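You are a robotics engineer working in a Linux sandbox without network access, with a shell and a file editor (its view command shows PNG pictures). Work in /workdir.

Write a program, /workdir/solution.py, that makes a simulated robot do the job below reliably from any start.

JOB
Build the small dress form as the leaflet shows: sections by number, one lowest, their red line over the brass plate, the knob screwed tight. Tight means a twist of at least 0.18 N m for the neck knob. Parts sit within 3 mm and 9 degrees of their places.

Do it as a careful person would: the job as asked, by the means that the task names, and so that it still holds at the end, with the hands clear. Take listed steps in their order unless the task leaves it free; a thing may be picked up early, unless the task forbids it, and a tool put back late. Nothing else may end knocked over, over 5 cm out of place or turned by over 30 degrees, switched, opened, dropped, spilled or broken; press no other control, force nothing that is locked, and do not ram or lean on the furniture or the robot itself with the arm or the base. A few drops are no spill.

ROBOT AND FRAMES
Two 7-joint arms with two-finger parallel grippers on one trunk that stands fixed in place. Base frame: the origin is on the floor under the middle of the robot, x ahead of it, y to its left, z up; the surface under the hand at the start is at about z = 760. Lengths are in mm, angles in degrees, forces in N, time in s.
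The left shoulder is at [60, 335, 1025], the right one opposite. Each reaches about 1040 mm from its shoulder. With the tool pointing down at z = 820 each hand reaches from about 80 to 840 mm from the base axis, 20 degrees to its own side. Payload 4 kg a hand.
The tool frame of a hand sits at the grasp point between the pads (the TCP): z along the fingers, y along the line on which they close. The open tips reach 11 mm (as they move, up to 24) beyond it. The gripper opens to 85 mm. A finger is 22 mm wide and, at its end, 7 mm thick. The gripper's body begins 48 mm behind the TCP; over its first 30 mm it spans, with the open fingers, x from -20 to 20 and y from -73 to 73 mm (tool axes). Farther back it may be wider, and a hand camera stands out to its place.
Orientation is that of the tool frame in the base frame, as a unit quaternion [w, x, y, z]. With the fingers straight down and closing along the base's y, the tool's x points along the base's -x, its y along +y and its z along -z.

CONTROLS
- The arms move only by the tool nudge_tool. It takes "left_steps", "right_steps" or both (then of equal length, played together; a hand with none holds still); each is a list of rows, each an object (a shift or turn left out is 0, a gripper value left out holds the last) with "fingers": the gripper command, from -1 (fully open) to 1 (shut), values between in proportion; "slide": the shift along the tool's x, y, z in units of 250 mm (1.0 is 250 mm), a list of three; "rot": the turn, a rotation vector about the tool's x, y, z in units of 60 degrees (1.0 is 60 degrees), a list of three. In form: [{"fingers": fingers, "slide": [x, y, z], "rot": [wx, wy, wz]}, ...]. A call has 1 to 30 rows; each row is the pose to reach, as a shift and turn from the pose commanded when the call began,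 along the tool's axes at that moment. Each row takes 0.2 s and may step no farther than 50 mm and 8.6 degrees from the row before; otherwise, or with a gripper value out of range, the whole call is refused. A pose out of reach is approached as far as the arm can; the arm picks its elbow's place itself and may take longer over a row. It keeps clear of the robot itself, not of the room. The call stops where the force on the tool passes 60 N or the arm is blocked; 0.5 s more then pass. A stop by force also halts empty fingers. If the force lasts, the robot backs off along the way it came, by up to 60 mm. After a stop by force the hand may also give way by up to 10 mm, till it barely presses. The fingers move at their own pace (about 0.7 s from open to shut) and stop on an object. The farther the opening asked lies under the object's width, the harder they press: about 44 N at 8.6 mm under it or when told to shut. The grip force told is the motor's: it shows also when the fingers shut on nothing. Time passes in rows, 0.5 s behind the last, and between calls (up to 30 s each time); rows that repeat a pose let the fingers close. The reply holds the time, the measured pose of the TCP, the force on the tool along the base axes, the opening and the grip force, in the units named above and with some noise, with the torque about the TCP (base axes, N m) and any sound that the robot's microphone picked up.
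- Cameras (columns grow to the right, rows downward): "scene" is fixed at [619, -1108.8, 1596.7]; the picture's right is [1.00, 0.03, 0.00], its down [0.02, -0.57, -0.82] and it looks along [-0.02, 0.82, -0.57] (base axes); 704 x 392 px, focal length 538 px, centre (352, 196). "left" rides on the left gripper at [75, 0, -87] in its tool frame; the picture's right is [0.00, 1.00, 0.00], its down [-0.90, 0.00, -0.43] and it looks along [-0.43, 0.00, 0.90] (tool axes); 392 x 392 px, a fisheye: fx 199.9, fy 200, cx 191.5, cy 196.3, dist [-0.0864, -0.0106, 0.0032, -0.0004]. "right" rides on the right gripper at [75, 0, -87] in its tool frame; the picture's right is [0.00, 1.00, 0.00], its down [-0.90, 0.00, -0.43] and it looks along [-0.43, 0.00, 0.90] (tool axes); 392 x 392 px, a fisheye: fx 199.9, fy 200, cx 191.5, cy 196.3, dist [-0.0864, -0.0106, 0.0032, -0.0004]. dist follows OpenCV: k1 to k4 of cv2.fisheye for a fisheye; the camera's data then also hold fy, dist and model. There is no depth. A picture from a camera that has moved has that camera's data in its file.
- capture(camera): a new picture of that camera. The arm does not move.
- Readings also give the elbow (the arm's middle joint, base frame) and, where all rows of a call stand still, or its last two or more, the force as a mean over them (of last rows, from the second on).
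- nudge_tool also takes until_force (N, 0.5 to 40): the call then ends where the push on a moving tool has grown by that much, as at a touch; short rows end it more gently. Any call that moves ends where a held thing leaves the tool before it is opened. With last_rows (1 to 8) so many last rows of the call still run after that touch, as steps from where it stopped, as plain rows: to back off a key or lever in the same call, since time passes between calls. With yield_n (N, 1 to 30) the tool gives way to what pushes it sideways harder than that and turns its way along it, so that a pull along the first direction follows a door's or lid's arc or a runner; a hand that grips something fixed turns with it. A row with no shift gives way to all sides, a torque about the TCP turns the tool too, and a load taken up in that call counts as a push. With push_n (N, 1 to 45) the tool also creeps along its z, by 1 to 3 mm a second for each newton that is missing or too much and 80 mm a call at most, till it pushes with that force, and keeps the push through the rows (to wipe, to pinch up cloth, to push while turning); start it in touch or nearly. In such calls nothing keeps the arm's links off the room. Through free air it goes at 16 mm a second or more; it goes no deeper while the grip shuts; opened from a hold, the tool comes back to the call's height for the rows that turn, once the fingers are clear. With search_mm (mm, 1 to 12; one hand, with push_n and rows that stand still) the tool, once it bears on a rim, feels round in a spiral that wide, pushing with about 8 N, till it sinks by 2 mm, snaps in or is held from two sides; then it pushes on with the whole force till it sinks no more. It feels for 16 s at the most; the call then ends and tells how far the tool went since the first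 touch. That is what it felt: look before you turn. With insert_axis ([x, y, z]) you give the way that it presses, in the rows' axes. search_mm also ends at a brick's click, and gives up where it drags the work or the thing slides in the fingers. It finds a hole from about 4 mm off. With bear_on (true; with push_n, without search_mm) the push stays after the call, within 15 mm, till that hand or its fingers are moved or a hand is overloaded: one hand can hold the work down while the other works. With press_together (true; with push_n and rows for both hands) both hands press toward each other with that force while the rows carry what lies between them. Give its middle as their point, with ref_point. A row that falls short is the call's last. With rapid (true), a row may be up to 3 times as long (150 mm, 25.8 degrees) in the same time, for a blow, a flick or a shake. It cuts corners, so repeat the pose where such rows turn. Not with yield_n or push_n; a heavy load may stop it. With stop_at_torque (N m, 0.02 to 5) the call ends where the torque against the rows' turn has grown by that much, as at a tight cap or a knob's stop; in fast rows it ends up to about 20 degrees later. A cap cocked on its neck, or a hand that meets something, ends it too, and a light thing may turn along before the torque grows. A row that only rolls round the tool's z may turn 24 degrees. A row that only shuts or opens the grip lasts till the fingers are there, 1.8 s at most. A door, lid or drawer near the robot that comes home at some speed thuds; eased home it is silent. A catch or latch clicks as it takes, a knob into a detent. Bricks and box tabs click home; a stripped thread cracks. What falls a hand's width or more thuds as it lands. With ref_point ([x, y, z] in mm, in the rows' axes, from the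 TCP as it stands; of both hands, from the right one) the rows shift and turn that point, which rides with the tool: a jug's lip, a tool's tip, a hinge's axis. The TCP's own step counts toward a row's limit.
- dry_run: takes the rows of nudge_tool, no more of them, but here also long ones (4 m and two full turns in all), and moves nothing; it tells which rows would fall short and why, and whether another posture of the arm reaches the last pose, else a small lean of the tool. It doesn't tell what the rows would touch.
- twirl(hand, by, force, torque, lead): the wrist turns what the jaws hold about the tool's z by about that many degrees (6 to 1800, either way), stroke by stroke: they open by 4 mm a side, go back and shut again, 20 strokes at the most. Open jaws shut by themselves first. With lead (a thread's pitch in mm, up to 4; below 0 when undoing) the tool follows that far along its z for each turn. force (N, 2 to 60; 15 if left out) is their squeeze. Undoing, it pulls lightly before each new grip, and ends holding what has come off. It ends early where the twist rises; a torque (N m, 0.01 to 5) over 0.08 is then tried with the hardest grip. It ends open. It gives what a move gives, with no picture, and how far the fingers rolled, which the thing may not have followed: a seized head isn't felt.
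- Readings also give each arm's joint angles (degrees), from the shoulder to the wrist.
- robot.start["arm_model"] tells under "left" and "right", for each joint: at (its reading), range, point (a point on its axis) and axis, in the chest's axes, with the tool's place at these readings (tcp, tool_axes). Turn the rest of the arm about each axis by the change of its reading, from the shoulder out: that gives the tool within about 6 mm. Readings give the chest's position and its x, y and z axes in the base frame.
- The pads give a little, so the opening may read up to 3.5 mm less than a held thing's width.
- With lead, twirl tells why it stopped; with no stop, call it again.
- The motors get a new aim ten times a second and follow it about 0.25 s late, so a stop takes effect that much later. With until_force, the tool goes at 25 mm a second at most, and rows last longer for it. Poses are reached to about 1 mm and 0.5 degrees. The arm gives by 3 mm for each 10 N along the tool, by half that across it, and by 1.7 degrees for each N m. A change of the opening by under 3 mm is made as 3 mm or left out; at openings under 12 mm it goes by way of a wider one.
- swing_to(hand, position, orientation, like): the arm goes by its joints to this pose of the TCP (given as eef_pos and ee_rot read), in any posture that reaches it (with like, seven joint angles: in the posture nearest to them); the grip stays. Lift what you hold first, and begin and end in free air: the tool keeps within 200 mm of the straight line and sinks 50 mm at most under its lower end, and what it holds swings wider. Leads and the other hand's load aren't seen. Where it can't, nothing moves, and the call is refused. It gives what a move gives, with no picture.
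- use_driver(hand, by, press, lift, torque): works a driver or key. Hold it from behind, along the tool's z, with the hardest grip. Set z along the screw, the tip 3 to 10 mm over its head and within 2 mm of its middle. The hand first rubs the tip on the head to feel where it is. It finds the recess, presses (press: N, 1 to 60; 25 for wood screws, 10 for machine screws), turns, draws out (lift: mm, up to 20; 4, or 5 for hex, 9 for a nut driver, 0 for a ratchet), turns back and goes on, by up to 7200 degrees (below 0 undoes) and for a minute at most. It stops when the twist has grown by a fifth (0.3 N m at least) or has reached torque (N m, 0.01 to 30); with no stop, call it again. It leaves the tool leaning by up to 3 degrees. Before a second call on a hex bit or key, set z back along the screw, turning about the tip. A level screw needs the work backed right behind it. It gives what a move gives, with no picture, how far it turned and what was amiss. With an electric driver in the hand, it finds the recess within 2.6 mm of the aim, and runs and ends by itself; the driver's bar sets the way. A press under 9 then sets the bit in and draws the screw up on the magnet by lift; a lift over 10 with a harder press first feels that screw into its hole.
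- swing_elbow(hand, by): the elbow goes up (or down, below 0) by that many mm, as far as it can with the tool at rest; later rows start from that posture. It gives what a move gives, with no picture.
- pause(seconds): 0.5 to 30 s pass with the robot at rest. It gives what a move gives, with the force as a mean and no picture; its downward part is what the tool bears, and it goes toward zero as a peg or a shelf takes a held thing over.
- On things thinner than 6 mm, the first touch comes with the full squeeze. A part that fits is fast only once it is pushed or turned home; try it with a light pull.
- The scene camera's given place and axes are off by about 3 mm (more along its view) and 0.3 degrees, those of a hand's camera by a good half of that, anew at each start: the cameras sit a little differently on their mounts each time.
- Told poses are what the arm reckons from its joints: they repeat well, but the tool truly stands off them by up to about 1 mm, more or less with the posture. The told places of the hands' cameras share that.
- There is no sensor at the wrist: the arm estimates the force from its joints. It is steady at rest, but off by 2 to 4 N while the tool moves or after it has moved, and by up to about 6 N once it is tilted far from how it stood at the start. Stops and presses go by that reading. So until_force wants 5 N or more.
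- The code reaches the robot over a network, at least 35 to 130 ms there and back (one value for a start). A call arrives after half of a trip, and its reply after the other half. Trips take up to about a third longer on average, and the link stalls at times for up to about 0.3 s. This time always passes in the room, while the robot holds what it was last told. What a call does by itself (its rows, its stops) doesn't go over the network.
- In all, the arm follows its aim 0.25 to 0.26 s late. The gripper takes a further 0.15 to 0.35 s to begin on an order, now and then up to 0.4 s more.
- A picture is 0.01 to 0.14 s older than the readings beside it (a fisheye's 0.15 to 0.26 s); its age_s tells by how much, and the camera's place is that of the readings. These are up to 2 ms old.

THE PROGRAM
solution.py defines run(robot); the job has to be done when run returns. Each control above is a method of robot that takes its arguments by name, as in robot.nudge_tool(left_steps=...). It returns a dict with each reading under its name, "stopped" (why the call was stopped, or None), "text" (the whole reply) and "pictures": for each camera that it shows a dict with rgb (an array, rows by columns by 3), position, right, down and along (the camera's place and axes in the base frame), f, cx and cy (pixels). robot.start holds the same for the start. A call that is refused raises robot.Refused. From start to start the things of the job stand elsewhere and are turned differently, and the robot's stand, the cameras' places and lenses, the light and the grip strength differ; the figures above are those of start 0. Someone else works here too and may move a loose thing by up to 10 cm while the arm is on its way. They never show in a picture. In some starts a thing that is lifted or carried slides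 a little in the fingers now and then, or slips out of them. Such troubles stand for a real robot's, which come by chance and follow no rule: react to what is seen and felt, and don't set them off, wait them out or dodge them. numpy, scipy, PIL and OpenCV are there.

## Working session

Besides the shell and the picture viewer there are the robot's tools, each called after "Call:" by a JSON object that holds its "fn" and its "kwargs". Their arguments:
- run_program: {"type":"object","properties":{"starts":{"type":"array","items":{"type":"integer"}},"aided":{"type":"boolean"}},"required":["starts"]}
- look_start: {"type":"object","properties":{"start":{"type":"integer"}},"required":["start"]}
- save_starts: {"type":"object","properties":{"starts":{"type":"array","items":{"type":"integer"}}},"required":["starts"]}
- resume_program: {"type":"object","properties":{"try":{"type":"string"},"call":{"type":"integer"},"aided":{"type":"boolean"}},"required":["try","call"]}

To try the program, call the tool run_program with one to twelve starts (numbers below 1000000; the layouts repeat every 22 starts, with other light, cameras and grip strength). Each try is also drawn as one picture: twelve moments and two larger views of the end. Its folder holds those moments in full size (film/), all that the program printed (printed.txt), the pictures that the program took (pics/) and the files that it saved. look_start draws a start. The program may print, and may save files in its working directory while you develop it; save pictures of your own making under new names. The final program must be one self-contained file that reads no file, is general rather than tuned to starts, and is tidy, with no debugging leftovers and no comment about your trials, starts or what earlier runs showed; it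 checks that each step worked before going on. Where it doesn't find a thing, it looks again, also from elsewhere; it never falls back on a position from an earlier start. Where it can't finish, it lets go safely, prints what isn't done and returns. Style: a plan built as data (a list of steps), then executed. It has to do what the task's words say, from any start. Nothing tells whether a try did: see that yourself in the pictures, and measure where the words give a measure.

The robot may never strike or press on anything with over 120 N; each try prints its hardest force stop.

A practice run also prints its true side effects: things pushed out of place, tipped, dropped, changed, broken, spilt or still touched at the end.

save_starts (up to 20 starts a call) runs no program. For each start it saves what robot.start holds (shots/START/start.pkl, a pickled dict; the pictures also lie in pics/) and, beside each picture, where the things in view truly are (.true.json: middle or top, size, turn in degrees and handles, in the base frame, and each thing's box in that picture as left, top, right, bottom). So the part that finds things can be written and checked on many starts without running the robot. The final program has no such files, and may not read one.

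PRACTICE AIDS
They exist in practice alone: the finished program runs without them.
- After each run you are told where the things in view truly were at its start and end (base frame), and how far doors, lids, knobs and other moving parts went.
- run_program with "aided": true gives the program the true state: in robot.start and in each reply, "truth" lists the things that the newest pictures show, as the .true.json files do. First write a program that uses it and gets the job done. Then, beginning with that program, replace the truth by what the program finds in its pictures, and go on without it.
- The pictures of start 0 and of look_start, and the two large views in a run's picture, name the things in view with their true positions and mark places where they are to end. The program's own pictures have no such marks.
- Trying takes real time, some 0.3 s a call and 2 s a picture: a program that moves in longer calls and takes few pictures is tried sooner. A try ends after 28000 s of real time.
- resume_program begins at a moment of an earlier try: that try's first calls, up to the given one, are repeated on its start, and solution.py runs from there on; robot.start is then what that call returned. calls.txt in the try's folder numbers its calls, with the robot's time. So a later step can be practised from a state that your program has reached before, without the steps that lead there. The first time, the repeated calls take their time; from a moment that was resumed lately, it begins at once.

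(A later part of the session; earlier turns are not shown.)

```bash
cd /workdir; ls; wc -l src/*.py tools/*.py; cat mk.sh; cat src/a_base.py src/b_arm.py
```

```text
mk.sh
pics
runs
shots
solution.py
src
start0
tools
view
   218 src/a_base.py
   109 src/b_arm.py
   333 src/c_plan.py
   152 src/d_hand.py
   359 src/e_see.py
   123 src/f_eyes.py
   208 src/g_job.py
    24 tools/cam.py
    10 tools/data.py
    57 tools/dev.py
    14 tools/e1.py
    17 tools/e2.py
    23 tools/e3.py
    36 tools/e4.py
    30 tools/e5.py
    33 tools/e6.py
    21 tools/e7.py
    12 tools/e8.py
    22 tools/e9.py
    29 tools/emu.py
    66 tools/explib.py
    53 tools/kin.py
    11 tools/lay.py
    10 tools/lib.py
     1 tools/model2.py
     8 tools/mont.py
    18 tools/t1.py
    33 tools/t2.py
    15 tools/t3.py
    11 tools/t4.py
    25 tools/v1.py
    12 tools/v2.py
    11 tools/v3.py
    14 tools/v4.py
    15 tools/v5.py
     7 tools/v6.py
    37 tools/x1.py
    43 tools/x2.py
    35 tools/x3.py
    24 tools/x4.py
    47 tools/x5.py
    55 tools/x6.py
    32 tools/x7.py
    22 tools/x_dev.py
  2435 total
#!/bin/bash
# mk.sh [clean|dev|quiet] [extra files]
cd /workdir; mode=$1; shift
python3 - "$mode" "$@" <<'P'
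import sys,glob
s='\n\n\n'.join(open(f).read().strip('\n') for f in sorted(glob.glob('src/[a-z]_*.py')))+'\n'
if sys.argv[1]!='clean': s+='DEV_AFTER=%s\n'%(sys.argv[1]=='dev')+open('tools/dev.py').read()
for f in sys.argv[2:]: s+=open(f).read()
open('solution.py','w').write(s); compile(s,'solution.py','exec')
P
"""Builds the small dress form: pole, spacer, seven sections, neck and knob.

Lengths are in mm, angles in degrees, forces in N.  Poses are 4 x 4 matrices in the base frame.
"""
from collections import namedtuple
from functools import lru_cache
from itertools import product

import cv2
import numpy as np
from scipy import ndimage, optimize
from scipy.sparse.csgraph import dijkstra
from scipy.spatial import Delaunay
from scipy.spatial.transform import Rotation

# ---------------------------------------------------------------- the job and its things

Shape = namedtuple("Shape", "length width height")
SHAPES = {
    "foot": Shape(128, 128, 34), "block": Shape(90, 90, 34), "pole": Shape(246, 10, 10),
    "spacer": Shape(40, 40, 20), "hem": Shape(88, 57, 24), "hip": Shape(88, 58, 24),
    "belly": Shape(83, 54, 22), "waist": Shape(67, 46, 22), "rib": Shape(73, 51, 22),
    "bust": Shape(83, 56, 26), "shoulder": Shape(89, 49, 26), "neck": Shape(29, 29, 20),
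    "knob": Shape(28, 28, 30), "leaflet": Shape(420, 193, 265),
}
SECTIONS = ("hem", "hip", "belly", "waist", "rib", "bust", "shoulder")
STACK = ("spacer",) + SECTIONS + ("neck",)

TABLE = 760.0
SOCKET_TOP = TABLE + 34       # the foot's boss
POLE_MIDDLE = TABLE + 132     # of the pole when it is seated
COLLAR_TOP = TABLE + 38       # the stack begins here
STUD_TIP = TABLE + 255
COLLAR_AT = -96.0             # along the pole, from its middle
POLE_SLOPE = 2.7              # a lying pole is propped up by its collar
LEAFLET_LEAN = 135.0          # how far the board's top is behind its lower edge
SIDES = ("left", "right")


class Trouble(Exception):
    """A step did not work."""


def seat_height(name):
    """Height of a part's underside in the finished form."""
    below = STACK[:STACK.index(name)] if name in STACK else STACK
    return COLLAR_TOP + sum(SHAPES[part].height for part in below)


# ---------------------------------------------------------------- poses

X, Y, Z = np.eye(3)


def turn(axis, degrees):
    """Rotation matrices about one unit axis by any array of angles."""
    a = np.radians(degrees)[..., None, None]
    k = np.cross(np.eye(3), axis)
    return np.eye(3) + np.sin(a) * k + (1 - np.cos(a)) * (k @ k)


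def frame(rotation, position):
    pose = np.zeros(np.shape(rotation)[:-2] + (4, 4))
    pose[..., :3, :3], pose[..., :3, 3], pose[..., 3, 3] = rotation, position, 1
    return pose


def shifted(pose, by):
    return frame(pose[:3, :3], pose[:3, 3] + by)


def swivelled(pose, degrees, about):
    """The pose turned about the vertical through a point."""
    spin = turn(Z, degrees)
    return frame(spin @ pose[:3, :3], about + spin @ (pose[:3, 3] - about))


def placed(pose, points):
    return points @ pose[..., :3, :3].swapaxes(-1, -2) + pose[..., None, :3, 3]


def direction(heading):
    return turn(Z, heading)[..., 0]


def heading_of(vector):
    return np.degrees(np.arctan2(vector[1], vector[0]))


def wrapped(angle, period=360):
    return (angle + period / 2) % period - period / 2


def leaning(heading, tilt):
    """Tool axes with the fingers leaning from straight down toward a heading, camera in front."""
    return turn(Z, heading) @ turn(Y, -tilt) @ np.diag([1.0, -1.0, -1.0])


def lean_of(pose):
    """Heading and tilt of a tool whose fingers close along a level line."""
    heading = heading_of(pose[:3, 1]) + 90
    return heading, np.degrees(np.arctan2(pose[:3, 2] @ direction(heading), -pose[2, 2]))


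def between(start, end, step, angle):
    """Poses along the straight way from start (left out) to end."""
    shift = end[:3, 3] - start[:3, 3]
    spin = Rotation.from_matrix(start[:3, :3].T @ end[:3, :3]).as_rotvec()
    count = int(np.ceil(max(np.linalg.norm(shift) / step, np.degrees(np.linalg.norm(spin)) / angle, 1)))
    share = np.arange(1, count + 1)[:, None] / count
    return frame(start[:3, :3] @ Rotation.from_rotvec(share * spin).as_matrix(), start[:3, 3] + share * shift)


def traced(poses, step, angle):
    """The first pose, and poses along straight ways through the others."""
    legs = [between(a, b, step, angle) for a, b in zip(poses, poses[1:])]
    return np.concatenate([poses[0][None]] + legs)


def lying_pose(name, place):
    """Pose of a thing at a place (x, y, yaw) on the table; these may be arrays.

    A part's origin is the middle of its underside, with its red line toward -y.
    The pole's origin is its middle, with z toward its stud, which is also where its yaw points.
    """
    x, y, yaw = place
    origin = np.multiply.outer(x, X) + np.multiply.outer(y, Y) + TABLE * Z
    if name == "pole":
        return frame(turn(Z, yaw) @ turn(Y, 90 + POLE_SLOPE), origin + 10.5 * Z)
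    return frame(turn(Z, yaw), origin)


def place_of(name, pose):
    return np.append(pose[:2, 3], heading_of(pose[:3, 2 if name == "pole" else 0]))


# ---------------------------------------------------------------- shapes to keep apart

def solid(x, y, yaw, length, width, top, rounding=None, slope=0.0):
    """An upright prism with rounded corners that stands on the table; its top may rise across its width."""
    radius = width / 2 if rounding is None else rounding
    return (x, y, *direction(yaw)[:2], length / 2 - radius, width / 2 - radius, radius, top, slope)


def solids_of(name, place):
    x, y, yaw = place
    length, width, height = SHAPES[name]
    along, across = direction(yaw), direction(yaw + 90)
    if name == "foot":
        return [solid(x, y, 0, length, width, TABLE + 20), solid(x, y, 0, 44, 44, SOCKET_TOP)]
    if name == "pole":
        collar = place[:2] + COLLAR_AT * along[:2]
        return [solid(x, y, yaw, length, 14, TABLE + 21), solid(*collar, yaw + 90, 30, 6, TABLE + 30)]
    if name == "leaflet":
        face = place[:2] - (width - LEAFLET_LEAN) / 2 * across[:2]
        return [solid(*face, yaw, length + 10, LEAFLET_LEAN + 6, TABLE + height / 2 + 8, 5, height / LEAFLET_LEAN),
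                solid(*(face + width / 2 * across[:2]), yaw, length + 10, width - LEAFLET_LEAN, TABLE + height + 10, 5)]
    return [solid(x, y, yaw, length, width, TABLE + height, 3 if name == "block" else None)]


def clearance(points, solids):
    """Distance of each point from the nearest solid."""
    least = np.full(points.shape[:-1], 1e3)
    for x, y, cos, sin, half_x, half_y, radius, top, slope in solids:
        low = points[..., 2] < top + slope * half_y + 100
        dx, dy, z = (points[low] - (x, y, 0)).T
        across = cos * dy - sin * dx
        u, v = np.abs(cos * dx + sin * dy) - half_x, np.abs(across) - half_y
        side = np.hypot(np.maximum(u, 0), np.maximum(v, 0)) + np.minimum(np.maximum(u, v), 0) - radius
        over = np.maximum((z - top - slope * across) / np.hypot(1, slope), z - top - slope * (half_y + radius))
        least[low] = np.minimum(least[low], np.maximum(side, over))
    return least


def box_points(*spans, spacing=16):
    """Points on the faces of a box."""
    axes = [np.linspace(low, high, int(np.ceil(abs(high - low) / spacing)) + 1) for low, high in spans]
    grid = np.stack(np.meshgrid(*axes, indexing="ij"), -1)
    outer = np.ones(grid.shape[:3], bool)
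    outer[1:-1, 1:-1, 1:-1] = False
    return grid[outer]


def ring_points(length, width, levels, count=14):
    ring = direction(np.arange(count) * 360 / count) * (length / 2, width / 2, 0)
    return np.concatenate([ring + level * Z for level in levels])


def tip_reach(gap):
    """How far the finger tips reach beyond the TCP."""
    return np.interp(gap, (0, 25, 40, 55, 70, 85), (23.9, 23.8, 22.4, 20, 16.3, 11))


@lru_cache(maxsize=None)
def hand_points(gap):
    """Points on the hand with this opening, in the tool frame."""
    tip, pad = tip_reach(gap), gap / 2
    finger = np.concatenate([
        box_points((-11, 11), (pad, pad + 7.5), (tip - 24, tip), spacing=12),
        box_points((-14, 14), (pad, pad + 22), (tip - 56, tip - 36), spacing=28),
        box_points((-20, 20), (20, min(pad + 42, 73)), (-78, -48), spacing=30)])
    return np.concatenate([
        finger, finger * (1, -1, 1),
        ring_points(92, 92, (-90, -125, -160, -200, -240)),
        box_points((-60, -40), (-16, 16), (-115, -80), spacing=20),
        box_points((63, 95), (-14, 14), (-118, -80), spacing=20),
        box_points((55, 80), (-45, 45), (-165, -137), spacing=30)])


def part_points(name):
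    """Points on a part, in its own frame."""
    length, width, height = SHAPES[name]
    if name == "pole":
        return np.concatenate([ring_points(12, 12, np.linspace(-length / 2, length / 2, 14), 4),
                               ring_points(30, 30, [COLLAR_AT], 8)])
    return ring_points(length, width, (0, height))


# ---------------------------------------------------------------- arm kinematics

class Arm:
    """Kinematics of one arm, from the model that the robot gives."""

    LINK_RADIUS = 50
    LEVERS = np.radians([750, 800, 500, 620, 300, 320, 120])    # hand travel for one degree of each joint

    def __init__(self, model, chest):
        self.points, self.axes = np.array(model["point"]) + chest, np.array(model["axis"])
        self.axes /= np.linalg.norm(self.axes, axis=1, keepdims=True)
        self.at, self.limits = np.array(model["at"]), np.array(model["range"])
        self.tool = frame(Rotation.from_matrix(np.transpose(model["tool_axes"])).as_matrix(), model["tcp"] + chest)
        self.shoulder = np.append(self.points[0, :2], self.points[1, 2])
        chain = np.vstack([self.points[[1, 3, 5]], self.tool[:3, 3]])
        self.lengths = np.linalg.norm(np.diff(chain, axis=0), axis=1)
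        self.signs, rotation = np.ones(7), np.eye(3)
        for i, axis in enumerate((Z, Y, Z, Y, Z, Y, Z)):
            self.signs[i] = np.sign(rotation @ axis @ self.axes[i])
            rotation = rotation @ turn(axis, self.signs[i] * self.at[i])
        self.flange = rotation.T @ self.tool[:3, :3]

    def forward(self, joints):
        """Tool poses, joint points and joint axes for rows of joint angles."""
        moved = np.broadcast_to(np.eye(4), (len(joints), 4, 4))
        points, axes = [], []
        for point, axis, angle in zip(self.points, self.axes, (joints - self.at).T):
            points.append(moved[:, :3, :3] @ point + moved[:, :3, 3])
            axes.append(moved[:, :3, :3] @ axis)
            spin = turn(axis, angle)
            moved = moved @ frame(spin, point - spin @ point)
        return moved @ self.tool, np.stack(points, 1), np.stack(axes, 1)

    def link_points(self, joints):
        """Tool poses, and points along the middle of the links."""
        tool, points, _ = self.forward(joints)
        shoulder, elbow, wrist = points[:, 1], points[:, 3], points[:, 5]
        upper = [shoulder + share * (elbow - shoulder) for share in (0.5, 0.67, 0.83)]
        lower = [elbow + share * (wrist - elbow) for share in np.linspace(0, 1, 7)]
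        return tool, np.stack(upper + lower + [wrist + 50 * tool[:, :3, 2]], 1)

    def approach(self, joints, pose):
        """One least-motion step toward a pose, as the robot takes it.  Also tells the miss before it."""
        tool, points, axes = self.forward(joints)
        jacobian = np.concatenate([np.cross(axes, tool[:, None, :3, 3] - points) / 1000, axes], 2)
        spin = (pose[:3, :3] @ tool[:, :3, :3].swapaxes(1, 2))
        spin = (spin - spin.swapaxes(1, 2))[:, (2, 0, 1), (1, 2, 0)] / 2
        miss = np.concatenate([(pose[:3, 3] - tool[:, :3, 3]) / 1000, spin], 1)
        weights = np.linalg.solve(jacobian.swapaxes(1, 2) @ jacobian + 1e-5 * np.eye(6), miss[..., None])
        return joints + np.degrees(jacobian @ weights)[..., 0], 1000 * np.linalg.norm(miss, axis=1)

    def follow(self, joints, poses):
        """Joint angles (pose by posture by joint) along the poses, and which postures get through."""
        track, through = [], np.ones(len(joints), bool)
        for pose in poses:
            for _ in range(3):
                joints, miss = self.approach(joints, pose)
            through &= (miss < 2) & (self.room(joints).min(1) > 7)
            track.append(joints)
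        return np.array(track), through

    def room(self, joints):
        return np.minimum(joints - self.limits[:, 0], self.limits[:, 1] - joints)

    def reaches(self, poses):
        """Whether the wrist can be where each of the poses needs it."""
        wrists = poses[:, :3, 3] - self.lengths[2] * poses[:, :3, 2]
        distance = np.linalg.norm(wrists - self.shoulder, axis=1)
        return 260 < distance.min() and distance.max() < self.lengths[:2].sum() - 7

    def postures(self, pose):
        """Joint angles that come close to a pose, with the elbow up at several swivels."""
        upper, fore, hand = self.lengths
        wrist = pose[:3, 3] - hand * pose[:3, 2] - self.shoulder
        distance = np.linalg.norm(wrist)
        along = wrist / distance
        up = Z - along[2] * along
        up /= np.linalg.norm(up)
        out = np.cross(up, along) * np.sign(self.shoulder[1])
        foot = (upper ** 2 - fore ** 2 + distance ** 2) / (2 * distance)
        swivel = np.radians(np.arange(-36, 73, 12))[:, None]
        elbow = foot * along + np.sqrt(upper ** 2 - foot ** 2) * (np.cos(swivel) * up + np.sin(swivel) * out)

        def aim(vectors, sign):
            first = np.degrees(np.arctan2(sign * vectors[:, 1], sign * vectors[:, 0]))
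            second = sign * np.degrees(np.arccos(np.clip(vectors[:, 2], -1, 1)))
            return first, second, turn(Z, first) @ turn(Y, second)

        found = []
        for shoulder_sign, wrist_sign in product((1, -1), repeat=2):
            q1, q2, arm = aim(elbow / upper, shoulder_sign)
            q3, q4, bend = aim(np.einsum("nji,nj->ni", arm, (wrist - elbow) / fore), 1)
            rest = (arm @ bend).swapaxes(1, 2) @ pose[:3, :3] @ self.flange.T
            q5, q6, _ = aim(rest[:, :, 2], wrist_sign)
            q7 = np.degrees(np.arctan2(wrist_sign * rest[:, 2, 1], -wrist_sign * rest[:, 2, 0]))
            found.append(np.stack([q1, q2, q3, q4, q5, q6, q7], 1) * self.signs)
        found = np.concatenate(found)
        return found[(self.room(found).min(1) > 5) & (np.abs(found[:, [0, 2]]).max(1) < 115)]

    def strain(self, joints):
        """Cost of a posture, in seconds of travel that are worth spending to avoid it."""
        near_limit = np.clip(1 - self.room(joints) / (40, 30, 40, 15, 40, 30, 30), 0, None)
        return 6 * (near_limit ** 2).sum(-1) + ((joints[..., [0, 2, 4]] / (60, 50, 110)) ** 2).sum(-1)


def swing_time(start, end):
    return np.abs(start - end).max(-1) / 19
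```

```bash
cd /workdir; cat src/g_job.py
```

```text
# ---------------------------------------------------------------- the job

Step = namedtuple("Step", "action thing")
PLAN = [
    Step("survey", "table"),
    Step("insert", "pole"),
    *(Step("thread", name) for name in STACK),
    Step("screw", "knob"),
    Step("withdraw", "hands"),
]
ATTEMPTS = 6
TWIST_ALLOWANCE = 3.5       # tightening the knob takes the pole clockwise through its play in the socket


def spiral(pitch, rings):
    """Offsets at which to try a hole: the middle first, then ring by ring."""
    return [np.zeros(3)] + [ring * pitch * direction(angle) for ring in range(1, rings + 1)
                            for angle in np.arange(0, 360, 60 / ring)]


class Job:
    def __init__(self, robot):
        self.planner = Planner(robot.start)
        self.hands = Hands(robot, self.planner)
        self.eyes = Eyes(robot, self.planner, self.hands)
        self.places = self.planner.places
        self.move = None        # the move under way
        self.last_seen = {}     # where to begin looking for a part that was lost

    # ---- picking and carrying

    def choose(self, name):
        if name not in self.places:
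            self.eyes.search(name, self.last_seen.get(name))
        moves = self.planner.moves(name, self.hands.joints)
        if not moves:
            self.last_seen[name] = self.places.pop(name)[:2]
            raise Trouble(f"the {name} is out of reach")
        return min(moves, key=lambda move: move.cost + self.hands.change_cost(move.side))

    def corrected(self, hand, move):
        """The move fitted to where a close look shows its part, or None if it needs planning anew."""
        name, before = move.name, self.places[move.name]
        self.last_seen[name] = before[:2]
        if not self.eyes.notice(self.eyes.view(hand), name):
            self.places.pop(name, None)
            return None
        change = self.places[name] - before
        if np.linalg.norm(change[:2]) > 12 or abs(change[2]) > 10:
            return None
        correction = lying_pose(name, self.places[name]) @ np.linalg.inv(lying_pose(name, before))
        pick = self.planner.visit(hand.side, list(correction @ move.pick.poses), move.grasp.opening, [name], hand.joints)
        return pick and move._replace(pick=pick)

    def take(self, hand, move):
        tool = move.pick.poses[1]
        hand.go_freely(shifted(tool, 32 * Z), opening=move.grasp.opening)
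        if hand.feel(tool) and hand.pose[2, 3] > tool[2, 3] + 3:
            raise Trouble(f"the fingers met something over the {move.name}")
        hand.grip(0)
        self.check_grip(hand, move)
        del self.places[move.name]
        hand.load = placed(move.grasp.held, part_points(move.name))

    @staticmethod
    def holds(hand, move):
        return abs(hand.gap - move.grasp.width) < np.clip(move.grasp.width / 4, 2, 7)

    def check_grip(self, hand, move):
        if not self.holds(hand, move):
            raise Trouble(f"the {move.name} is not between the fingers")

    def let_go(self, hand, move, away):
        hand.grip(move.grasp.opening)
        hand.load = hand.load[:0]
        hand.go_freely(away)
        hand.grip(85)
        self.move = None

    def set_down(self, hand, move, tool):
        hand.go_freely(shifted(tool, 15 * Z))
        hand.feel(shifted(tool, -2 * Z))
        self.check_grip(hand, move)
        self.places[move.name] = place_of(move.name, tool @ move.grasp.held)
        self.let_go(hand, move, shifted(tool, HOVER * Z))

    def drag(self, hand, move):
        *way, down, away = move.pick.poses[1:]
        hand.pass_freely(traced(way, 12, 3.5)[1:])
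        self.check_grip(hand, move)
        hand.feel(down)
        self.places[move.name] = place_of(move.name, down @ move.grasp.held)
        self.let_go(hand, move, away)

    def fetch(self, name):
        """Brings a part over the foot, by way of a handier place if need be.  Gives the hand and its move."""
        for _ in range(10):
            move = self.choose(name)
            hand = self.hands.ready(move.side)
            hand.travel(move.pick)
            self.move = move = self.corrected(hand, move)
            if not move:
                continue
            self.take(hand, move)
            if move.kind == "drag":
                self.drag(hand, move)
                continue
            hand.go_freely(move.pick.poses[-1], step=15)
            self.check_grip(hand, move)
            hand.travel(move.place)
            self.check_grip(hand, move)
            if move.kind == "mount":
                return hand, move
            self.set_down(hand, move, move.place.poses[1])
        raise Trouble(f"the {name} could not be brought to the foot")

    def recover(self):
        """Brings the working hand back to free air, and lays what it holds back where it came from."""
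        move = self.move
        if not move:
            return
        hand = self.hands[move.side]
        hand.aim = hand.pose
        self.last_seen[move.name] = (hand.pose @ move.grasp.held)[:2, 3]
        at_place = move.place and np.linalg.norm(hand.pose[:2, 3] - move.place.poses[0][:2, 3]) < 25
        top = (move.place if at_place else move.pick).poses[0][2, 3]
        above = shifted(hand.aim, max(top - hand.aim[2, 3], 0) * Z)
        if len(hand.load) and self.holds(hand, move) and move.kind != "drag":
            hand.go_freely(above, step=10)
            hand.travel(move.pick)
            self.set_down(hand, move, move.pick.poses[1])
        else:
            self.places.pop(move.name, None)
            self.let_go(hand, move, above)

    # ---- the steps

    def survey(self, _):
        self.eyes.survey()

    def lower(self, hand, move, held, mouth, pecks):
        """Lowers a part to its seat, trying other offsets where it stops at the mouth and other turns below it."""
        seat, pecks, twists = move.target[2, 3], iter(pecks), iter((4, -4, 0, 8, -8, 2, -2, 12, -12, 0))
        offset, twist = next(pecks), 0

        def tool(height):
            part = swivelled(move.target, twist, move.target[:3, 3])
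            return shifted(part, offset + (height - seat) * Z) @ np.linalg.inv(held)

        hand.go_freely(tool(mouth + 5), step=15)
        while True:
            touched = hand.feel(tool(seat - 4))
            self.check_grip(hand, move)
            height = (hand.pose @ held)[2, 3]
            if height < seat + 3.5:
                if not touched:
                    raise Trouble(f"the {move.name} found no seat")
                return offset
            at_mouth = height > mouth - 5
            clear = tool(height + 4)
            offset, twist = (next(pecks, None), twist) if at_mouth else (offset, next(twists, None))
            if offset is None or twist is None:
                raise Trouble(f"the {move.name} does not go in")
            hand.through(np.concatenate([between(hand.aim, clear, 10, 7), between(clear, tool(height + 4), 10, 7)]))

    def insert(self, name):
        hand, move = self.fetch(name)
        mouth = SOCKET_TOP + SHAPES[name].length / 2
        self.lower(hand, move, move.grasp.held, mouth, spiral(2, 3))
        self.planner.built.append(name)
        self.let_go(hand, move, shifted(hand.aim, -HOVER * hand.aim[:3, 2]))

    def thread(self, name):
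        hand, move = self.fetch(name)
        held = self.eyes.in_hand(hand, name, move.grasp.held)
        offset = self.lower(hand, move, held, STUD_TIP, spiral(3, 2))
        seated = shifted(move.target, offset + 0.5 * Z)
        hand.go(swivelled(seated, TWIST_ALLOWANCE, seated[:3, 3]) @ np.linalg.inv(held))
        self.planner.built.append(name)
        self.let_go(hand, move, shifted(hand.aim, (move.place.poses[-1][2, 3] - hand.aim[2, 3]) * Z))

    def screw(self, name):
        pass

    def withdraw(self, _):
        for hand in self.hands.values():
            hand.park()

    def perform(self, step):
        """Does a step, trying again after trouble.  Tells whether it worked."""
        for _ in range(ATTEMPTS):
            try:
                self.recover()
                getattr(self, step.action)(step.thing)
                return True
            except Trouble as trouble:
                print(f"Trouble at '{step.action} {step.thing}': {trouble}.")
        return False


def run(robot):
    job = Job(robot)
    for done, step in enumerate(PLAN):
        if not job.perform(step):
            job.perform(PLAN[-1])
            print("Not done:", ", ".join(f"{action} {thing}" for action, thing in PLAN[done:-1]))
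            return
    print("The dress form is built.")
```

```bash
cd /workdir; cat src/c_plan.py
```

```text
# ---------------------------------------------------------------- planning

Grasp = namedtuple("Grasp", "pose held width opening final")    # held: the part's pose in the tool frame
Visit = namedtuple("Visit", "poses entry exit cost")            # straight moves, and the postures that allow them
Move = namedtuple("Move", "kind name side grasp pick target place cost")

HOVER = 70              # height of the hand over a grasp, before and after it
THREADING_TILT = 55     # leaves a part's hole free of the gripper and its camera
SPARE_OPENING = 18
PARK = (320, 520, 1120)
CAMERA = np.array([75.0, 0, -87])       # in the tool frame


def low_hand(point, heading, tilt, gap):
    """Tool pose with upright pads whose middle is over a point and whose lowest corner is as high as it."""
    sin, cos = np.sin(np.radians(tilt)), np.cos(np.radians(tilt))
    return frame(leaning(heading, tilt),
                 point - 12 * sin * direction(heading) + (tip_reach(gap) * cos + 11 * abs(sin)) * Z)


def grasps(name, place, for_dragging=False):
    """Ways to take a thing from the table.  Those called final also serve to mount it."""
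    x, y, yaw = place
    width, pose = SHAPES[name].width, lying_pose(name, place)
    if for_dragging:
        ways = [(*way, False) for way in product((-68, -119, 95), (0, 180), (0, 25, 45))]
        ways += [(COLLAR_AT, *way, False) for way in product((90, -90), (30, 45))]
    elif name == "pole":
        ways = [(*way, way[0] == -10) for way in product((-10, -42, 22), (0, 180), (0, -20, 20, 35, 50))]
    elif name == "knob":
        ways = [(0, *way, way[1] < 40) for way in product(range(0, 360, 20), (0, 15, 25, 45))]
    else:
        offsets = (0, 180) if name in SECTIONS else range(0, 360, 20)
        ways = [(0, *way, way[1] == THREADING_TILT) for way in product(offsets, (THREADING_TILT, 0, 25, 42))]
    for along, offset, tilt, final in ways:
        point = np.array([x, y, TABLE + (22 if along == COLLAR_AT else 2.5)]) + along * direction(yaw)
        tool = low_hand(point, yaw + offset, tilt, width)
        on_collar = name == "pole" and clearance(placed(tool, hand_points(width)), solids_of(name, place)[1:]).min() < 4
        if along == COLLAR_AT or not on_collar:
            gap = 4 if along == COLLAR_AT else width
            yield Grasp(tool, np.linalg.inv(tool) @ pose, gap, gap + SPARE_OPENING, final)


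class Planner:
    """Finds grasps, postures and ways among the things on the table."""

    def __init__(self, start):
        chest = np.array(start["chest position"], float)
        self.arms = {side: Arm(start["arm_model"][side], chest) for side in SIDES}
        self.places = {}        # name: (x, y, yaw) of what lies on the table
        self.built = []         # what is on the foot
        self.known_table = []   # points where something has stood
        self.unknown = [solid(1000, 0, 0, 850, 1800, TABLE + SHAPES["leaflet"].height, 5)]    # till the leaflet is found
        self.random = np.random.default_rng(0)

    def solids(self, side=None, without=()):
        """What has to be kept clear of; for an arm, that includes the other arm's parking space."""
        solids = [solid(0, 0, 0, 140, 140, 2000)] + ([] if "leaflet" in self.places else self.unknown)
        if side:
            other = -np.sign(self.arms[side].shoulder[1])
            solids += [solid(60, other * 330, 0, 130, 130, 2000), solid(190, other * 470, other * 30, 520, 200, 2000)]
        for name, place in self.places.items():
            if name not in without:
                solids += solids_of(name, place)
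        if self.built and "form" not in without:
            x, y, yaw = self.places["foot"]
            solids.append(solid(x, y, 0, 14, 14, STUD_TIP))
            for name in self.built[1:]:
                length, width, height = SHAPES[name]
                solids.append(solid(x, y, yaw, length, width, seat_height(name) + height))
        return solids

    def visit(self, side, poses, opening, without=(), joints=None):
        """The postures in which the hand can go straight through these poses, or None."""
        arm, way = self.arms[side], traced(poses, 30, 10)
        if not arm.reaches(way):
            return None
        hand = placed(way, hand_points(opening))
        if hand[..., 2].min() < TABLE + 0.5 or clearance(hand, self.solids(side, without)).min() < 4:
            return None
        joints = arm.postures(way[0]) if joints is None else joints[None]
        if not len(joints):
            return None
        track, good = arm.follow(joints, way)
        links = arm.link_points(track.reshape(-1, 7))[1].reshape(*track.shape[:2], -1, 3)
        free = np.minimum(clearance(links, self.solids(side)), links[..., 2] - TABLE)
        good &= free.min((0, 2)) > arm.LINK_RADIUS + 25
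        if not good.any():
            return None
        return Visit(poses, track[0, good], track[-1, good], arm.strain(track[:, good]).max(0))

    def freedom(self, side, joints, points, solids):
        """For each posture, how far the links and the points (tool frame) are from the table and the solids."""
        arm = self.arms[side]
        tool, links = arm.link_points(joints)
        hand = placed(tool, points)
        return np.minimum(np.minimum(clearance(hand, solids), hand[..., 2] - TABLE - 20).min(1),
                          np.minimum(clearance(links, solids), links[..., 2] - TABLE).min(1) - arm.LINK_RADIUS)

    def glide(self, side, joints, start, onward, points):
        """Poses that carry a load, as low and as level as may be, to the first of the onward poses; or None."""
        arm, solids = self.arms[side], self.solids(side)
        first, last = start[:3, 3], onward[0][:3, 3]
        (heading, tilt), (last_heading, last_tilt) = lean_of(start), lean_of(onward[0])
        spin, rise = wrapped(last_heading - heading), (last[2] - first[2]) * Z
        gates = [last - 100 * direction(last_heading + angle) for angle in (0, -50, 50, -100, 100)] if rise[2] > 90 else []
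        gates.sort(key=lambda gate: np.linalg.norm(gate - first))
        routes = [([first, gate - rise, gate, last], 1) for gate in gates] + [([first, last], 1)]
        routes += [([first, first + rise + lift * Z, last + lift * Z, last], 2) for lift in (0, 60)]
        for (corners, turned_at), angle in product(routes, (spin, spin - 360 * np.sign(spin))):
            poses = []
            for i, (a, b) in enumerate(zip(corners, corners[1:]), 1):
                turning = max(abs(angle), abs(last_tilt - tilt)) * (i == turned_at)
                for share in np.linspace(0, 1, int(max(np.linalg.norm(b - a) / 30, turning / 5.5)) + 2)[1:]:
                    done = np.clip(i - turned_at + share, 0, 1)
                    poses.append(frame(leaning(heading + done * angle, tilt + done * (last_tilt - tilt)), a + share * (b - a)))
            whole = np.concatenate([poses, traced(onward, 30, 10)])
            if not arm.reaches(whole):
                continue
            track, through = arm.follow(joints[None], whole)
            track = track[:, 0]
            if through[0] and arm.room(track).min() > 12 and np.abs(np.diff(track, axis=0)).max() < 22:
                free = self.freedom(side, track[:len(poses)], points, solids)
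                links = self.freedom(side, track, np.array([[0, 0, -150.0]]), solids)
                if free.min() > min(18, free[-1] - 2) and links.min() > 20:
                    return np.array(poses)
        return None

    def way(self, side, start, end, points):
        """Joint angles to swing through so that the links and the points (tool frame) stay clear, or None."""
        arm, solids = self.arms[side], self.solids(side)

        def free(joints):
            return self.freedom(side, joints, points, solids)

        def passable(a, b):
            joints = np.linspace(a, b, int(np.abs(a - b) @ arm.LEVERS / 35) + 2)
            from_ends = np.abs(joints[:, None] - ends) @ arm.LEVERS
            needed = np.minimum(35, (at_ends - 3 + 0.1 * from_ends).min(1))
            return (free(joints) >= needed).all()

        def tightened(chain):
            for _, i in product(range(3), range(1, len(chain) - 1)):
                for share in (0.6, 0.25):
                    node = chain[i] + share * ((chain[i - 1] + chain[i + 1]) / 2 - chain[i])
                    if passable(chain[i - 1], node) and passable(node, chain[i + 1]):
                        chain[i] = node
                        break
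            return list(chain[1:])

        ends = np.array([start, end])
        at_ends = np.minimum(free(ends), 35)
        if passable(start, end):
            return [end]
        raised = [arm.follow(joints[None], between(pose, shifted(pose, 320 * Z), 40, 10))[0][1::2, 0]
                  for joints, pose in zip(ends, arm.forward(ends)[0])]
        for spread in (12, 25, 50):
            nodes = start + self.random.random((150, 1)) * (end - start) + self.random.normal(0, spread, (150, 7))
            nodes = np.concatenate(raised + [nodes])
            nodes = nodes[(free(nodes) > 40) & (arm.room(nodes).min(1) > 10)]
            nodes = np.concatenate([ends, nodes[:55]])
            cost = swing_time(nodes[:, None], nodes) + 1 + 0.1 * np.add.outer(*[arm.strain(nodes)] * 2)
            checked = set()
            for _ in range(120):
                toward_end = dijkstra(cost, indices=1, return_predecessors=True)[1]
                if toward_end[0] < 0:
                    break
                chain = [0]
                while chain[-1] != 1:
                    chain.append(toward_end[chain[-1]])
                for a, b in zip(chain, chain[1:]):
                    if (a, b) not in checked and not passable(nodes[a], nodes[b]):
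                        cost[a, b] = cost[b, a] = 0
                        break
                    checked.add((a, b))
                else:
                    return tightened(nodes[chain])
        return None

    def lookouts(self, point, distance, turned):
        """Each arm and visit from which its camera looks down on a point."""
        for side, swivel, tilt in product(SIDES, (turned, turned - 35, turned + 35), (15, 30, 45, 60)):
            axes = leaning(heading_of(point - self.arms[side].shoulder) + swivel, tilt)
            pose = frame(axes, point - axes @ (distance * turn(Y, -14) @ Z + CAMERA))
            visit = self.visit(side, [pose], 85)
            if visit and clearance(placed(pose, hand_points(85)), self.solids(side)).min() > 35:
                yield side, visit._replace(cost=visit.cost + tilt / 4)

    def table_visit(self, side, name, tool, opening, joints=None):
        above = shifted(tool, HOVER * Z)
        return self.visit(side, [above, tool, above], opening, [name], joints)

    def picks(self, name, place, final=False, for_dragging=False):
        """Each arm, grasp and visit with which the part can be picked up from this place."""
        for side, grasp in product(SIDES, grasps(name, place, for_dragging)):
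            pick = (grasp.final or not final) and self.table_visit(side, name, grasp.pose, grasp.opening)
            if pick:
                yield side, grasp, pick

    def mountings(self, side, name, grasp):
        """The part's poses on the form that this grasp can bring it to, each with the hand's visit."""
        x, y, yaw = self.places["foot"]
        release = np.linalg.inv(grasp.held)
        if name == "knob":
            yaws = [heading_of((x, y) - self.arms[side].shoulder[:2]) - heading_of(release[:3, 0])]
        else:
            yaws = [yaw] if name in SECTIONS else yaw + np.arange(4) * 90
        for yaw in yaws:
            target = frame(turn(Z, yaw), (x, y, POLE_MIDDLE if name == "pole" else seat_height(name)))
            tool = target @ release
            above = shifted(tool, (STUD_TIP + 35 - target[2, 3]) * Z)
            if name == "pole":
                if not -0.65 < tool[2, 2] < 0.1:
                    continue
                poses = [shifted(tool, HOVER * Z), tool, shifted(tool, -HOVER * tool[:3, 2])]
            elif name == "knob":
                poses = [above, tool] + [swivelled(tool, angle, target[:3, 3]) for angle in (25, 50, 0, -25, -50)]
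            else:
                poses = [above, tool, above]
            visit = self.visit(side, poses, grasp.opening, without=["form", name])
            if visit:
                yield target, visit

    @staticmethod
    def joined(kind, name, side, grasp, pick, target, place, joints):
        """The move, with that posture for picking which suits the placing best."""
        cost = (swing_time(joints[side], pick.entry) + pick.cost)[:, None] + place.cost \
            + swing_time(pick.exit[:, None], place.entry)
        best = [cost.min(1).argmin()]
        pick = Visit(pick.poses, pick.entry[best], pick.exit[best], pick.cost[best])
        return Move(kind, name, side, grasp, pick, target, place, cost.min())

    def mounting_moves(self, name, place, joints):
        for side, grasp, pick in self.picks(name, place, final=True):
            for target, visit in self.mountings(side, name, grasp):
                yield self.joined("mount", name, side, grasp, pick, target, visit, joints)

    def awkwardness(self, xy, yaw):
        """How far a place is from lying at a handy distance and in line with an arm."""
        offsets = [xy - arm.shoulder[:2] for arm in self.arms.values()]
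        return min(abs(np.linalg.norm(offset) - 620) / 60 + abs(wrapped(yaw - heading_of(offset), 180)) / 30
                   for offset in offsets)

    def free_spots(self, name, away_from):
        """Places on the table, between the things, with room for this part; the handiest first."""
        table, solids = Delaunay(self.known_table), self.solids(without=[name])
        grid = np.stack(np.meshgrid(np.arange(300, 800, 35.0), np.arange(-450, 450, 35.0)), -1).reshape(-1, 2)
        grid = grid[table.find_simplex(grid) >= 0]
        if away_from:
            grid = grid[np.linalg.norm(grid - self.places[away_from][:2], axis=1) > 200]
        spots = []
        for yaw in range(0, 360, 30):
            outlines = np.array([placed(lying_pose(name, (*xy, yaw)), part_points(name)) for xy in grid])
            for xy, outline, free in zip(grid, outlines, clearance(outlines, solids).min(1)):
                if free < 22 or name == "pole" and (table.find_simplex(outline[:, :2]) < 0).any():
                    continue
                far = np.linalg.norm(xy - self.places[name][:2]) / 250
                spots.append((self.awkwardness(xy, yaw) + far - min(free, 70) / 25, *xy, yaw))
        return [np.array(spot[1:]) for spot in sorted(spots)]

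    def staging_moves(self, name, joints, away_from=None):
        """Moves that lay the part down where it can be taken for mounting."""
        picks = list(self.picks(name, self.places[name]))
        off_middle = [np.linalg.norm((grasp.pose[:2, 3] - self.places[name][:2])) for _, grasp, _ in picks]
        picks = [picks[i] for i in np.argsort(off_middle)[:8]]
        moves, useful = [], 0
        for spot in self.free_spots(name, away_from)[:300] if picks else ():
            target = lying_pose(name, spot)
            later = min((move.cost for move in self.mounting_moves(name, spot, joints)), default=None)
            count = len(moves)
            for side, grasp, pick in picks if later else ():
                visit = self.table_visit(side, name, target @ np.linalg.inv(grasp.held), grasp.opening)
                if visit:
                    move = self.joined("stage", name, side, grasp, pick, target, visit, joints)
                    moves.append(move._replace(cost=move.cost + later + np.linalg.norm(grasp.held[:2, 3]) / 8))
            useful += len(moves) > count
            if useful == 6:
                break
        return moves

    def drags(self, side, tool):
        """Free ways over the table for the pole in this hand, as tool poses with the place reached; the best first."""
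        place, solids, points = self.places["pole"], self.solids(without=["pole"]), part_points("pole")
        held = np.linalg.inv(tool) @ lying_pose("pole", place)
        least = min(clearance(placed(tool @ held, points), solids).min() - 1, 5)
        outward = direction(place[2]) * np.sign((tool[:2, 3] - place[:2]) @ direction(place[2])[:2])
        inward = heading_of(self.arms[side].shoulder - tool[:3, 3])
        lifted, found = shifted(tool, 5 * Z), []
        for pull, swerve, length, angle in product((0, 30, 60), range(-90, 91, 30), (50, 100, 150), range(-48, 49, 16)):
            pulled = shifted(lifted, pull * outward)
            end = shifted(swivelled(pulled, angle, pulled[:3, 3]), length * direction(inward + swerve))
            poles = traced([lifted, pulled, end], 10, 3) @ held
            free = clearance(placed(poles, points), solids).min(1)
            if free.min() > least and free[-1] > 15:
                reached = np.append(poles[-1, :2, 3], place[2] + angle)
                cost = self.awkwardness(reached[:2], reached[2]) + (pull + length) / 100 - min(free[3:].min(), 20) / 8
                found.append((cost, [lifted, pulled, end, shifted(end, -5 * Z)], reached))
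        return sorted(found, key=lambda drag: drag[0])

    def dragging_moves(self, joints):
        """Moves that draw a pole, which cannot be taken by its middle, to a place where it can."""
        for side, grasp, pick in self.picks("pole", self.places["pole"], for_dragging=True):
            for cost, poses, place in self.drags(side, grasp.pose)[:40]:
                way = [pick.poses[0], grasp.pose, *poses, shifted(poses[-1], HOVER * Z)]
                visit = self.visit(side, way, grasp.opening, without=["pole"])
                if visit and any(self.picks("pole", place)):
                    cost = 5 * cost + (swing_time(joints[side], visit.entry) + visit.cost).min()
                    yield Move("drag", "pole", side, grasp, visit, lying_pose("pole", place), None, cost)
                    break

    def own_moves(self, name, joints, direct):
        moves = list(self.mounting_moves(name, self.places[name], joints)) if direct else []
        moves = moves or self.staging_moves(name, joints)
        if not moves and name == "pole":
            moves = list(self.dragging_moves(joints))
        return moves

    def clearing_moves(self, name, joints):
        """Moves that take another part out of this one's way."""
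        distances = {other: np.linalg.norm(place[:2] - self.places[name][:2]) for other, place in self.places.items()
                     if other != name and other in STACK + ("knob",)}
        for other in sorted(distances, key=distances.get)[:4]:
            place = self.places.pop(other)
            helps = self.own_moves(name, joints, True)
            self.places[other] = place
            moves = helps and self.staging_moves(other, joints, away_from=name)
            if moves:
                return moves
        return []

    def moves(self, name, joints, direct=True):
        """What can be done next for this part: mounting it, else moving it, else moving a neighbour."""
        return self.own_moves(name, joints, direct) or self.clearing_moves(name, joints)
```

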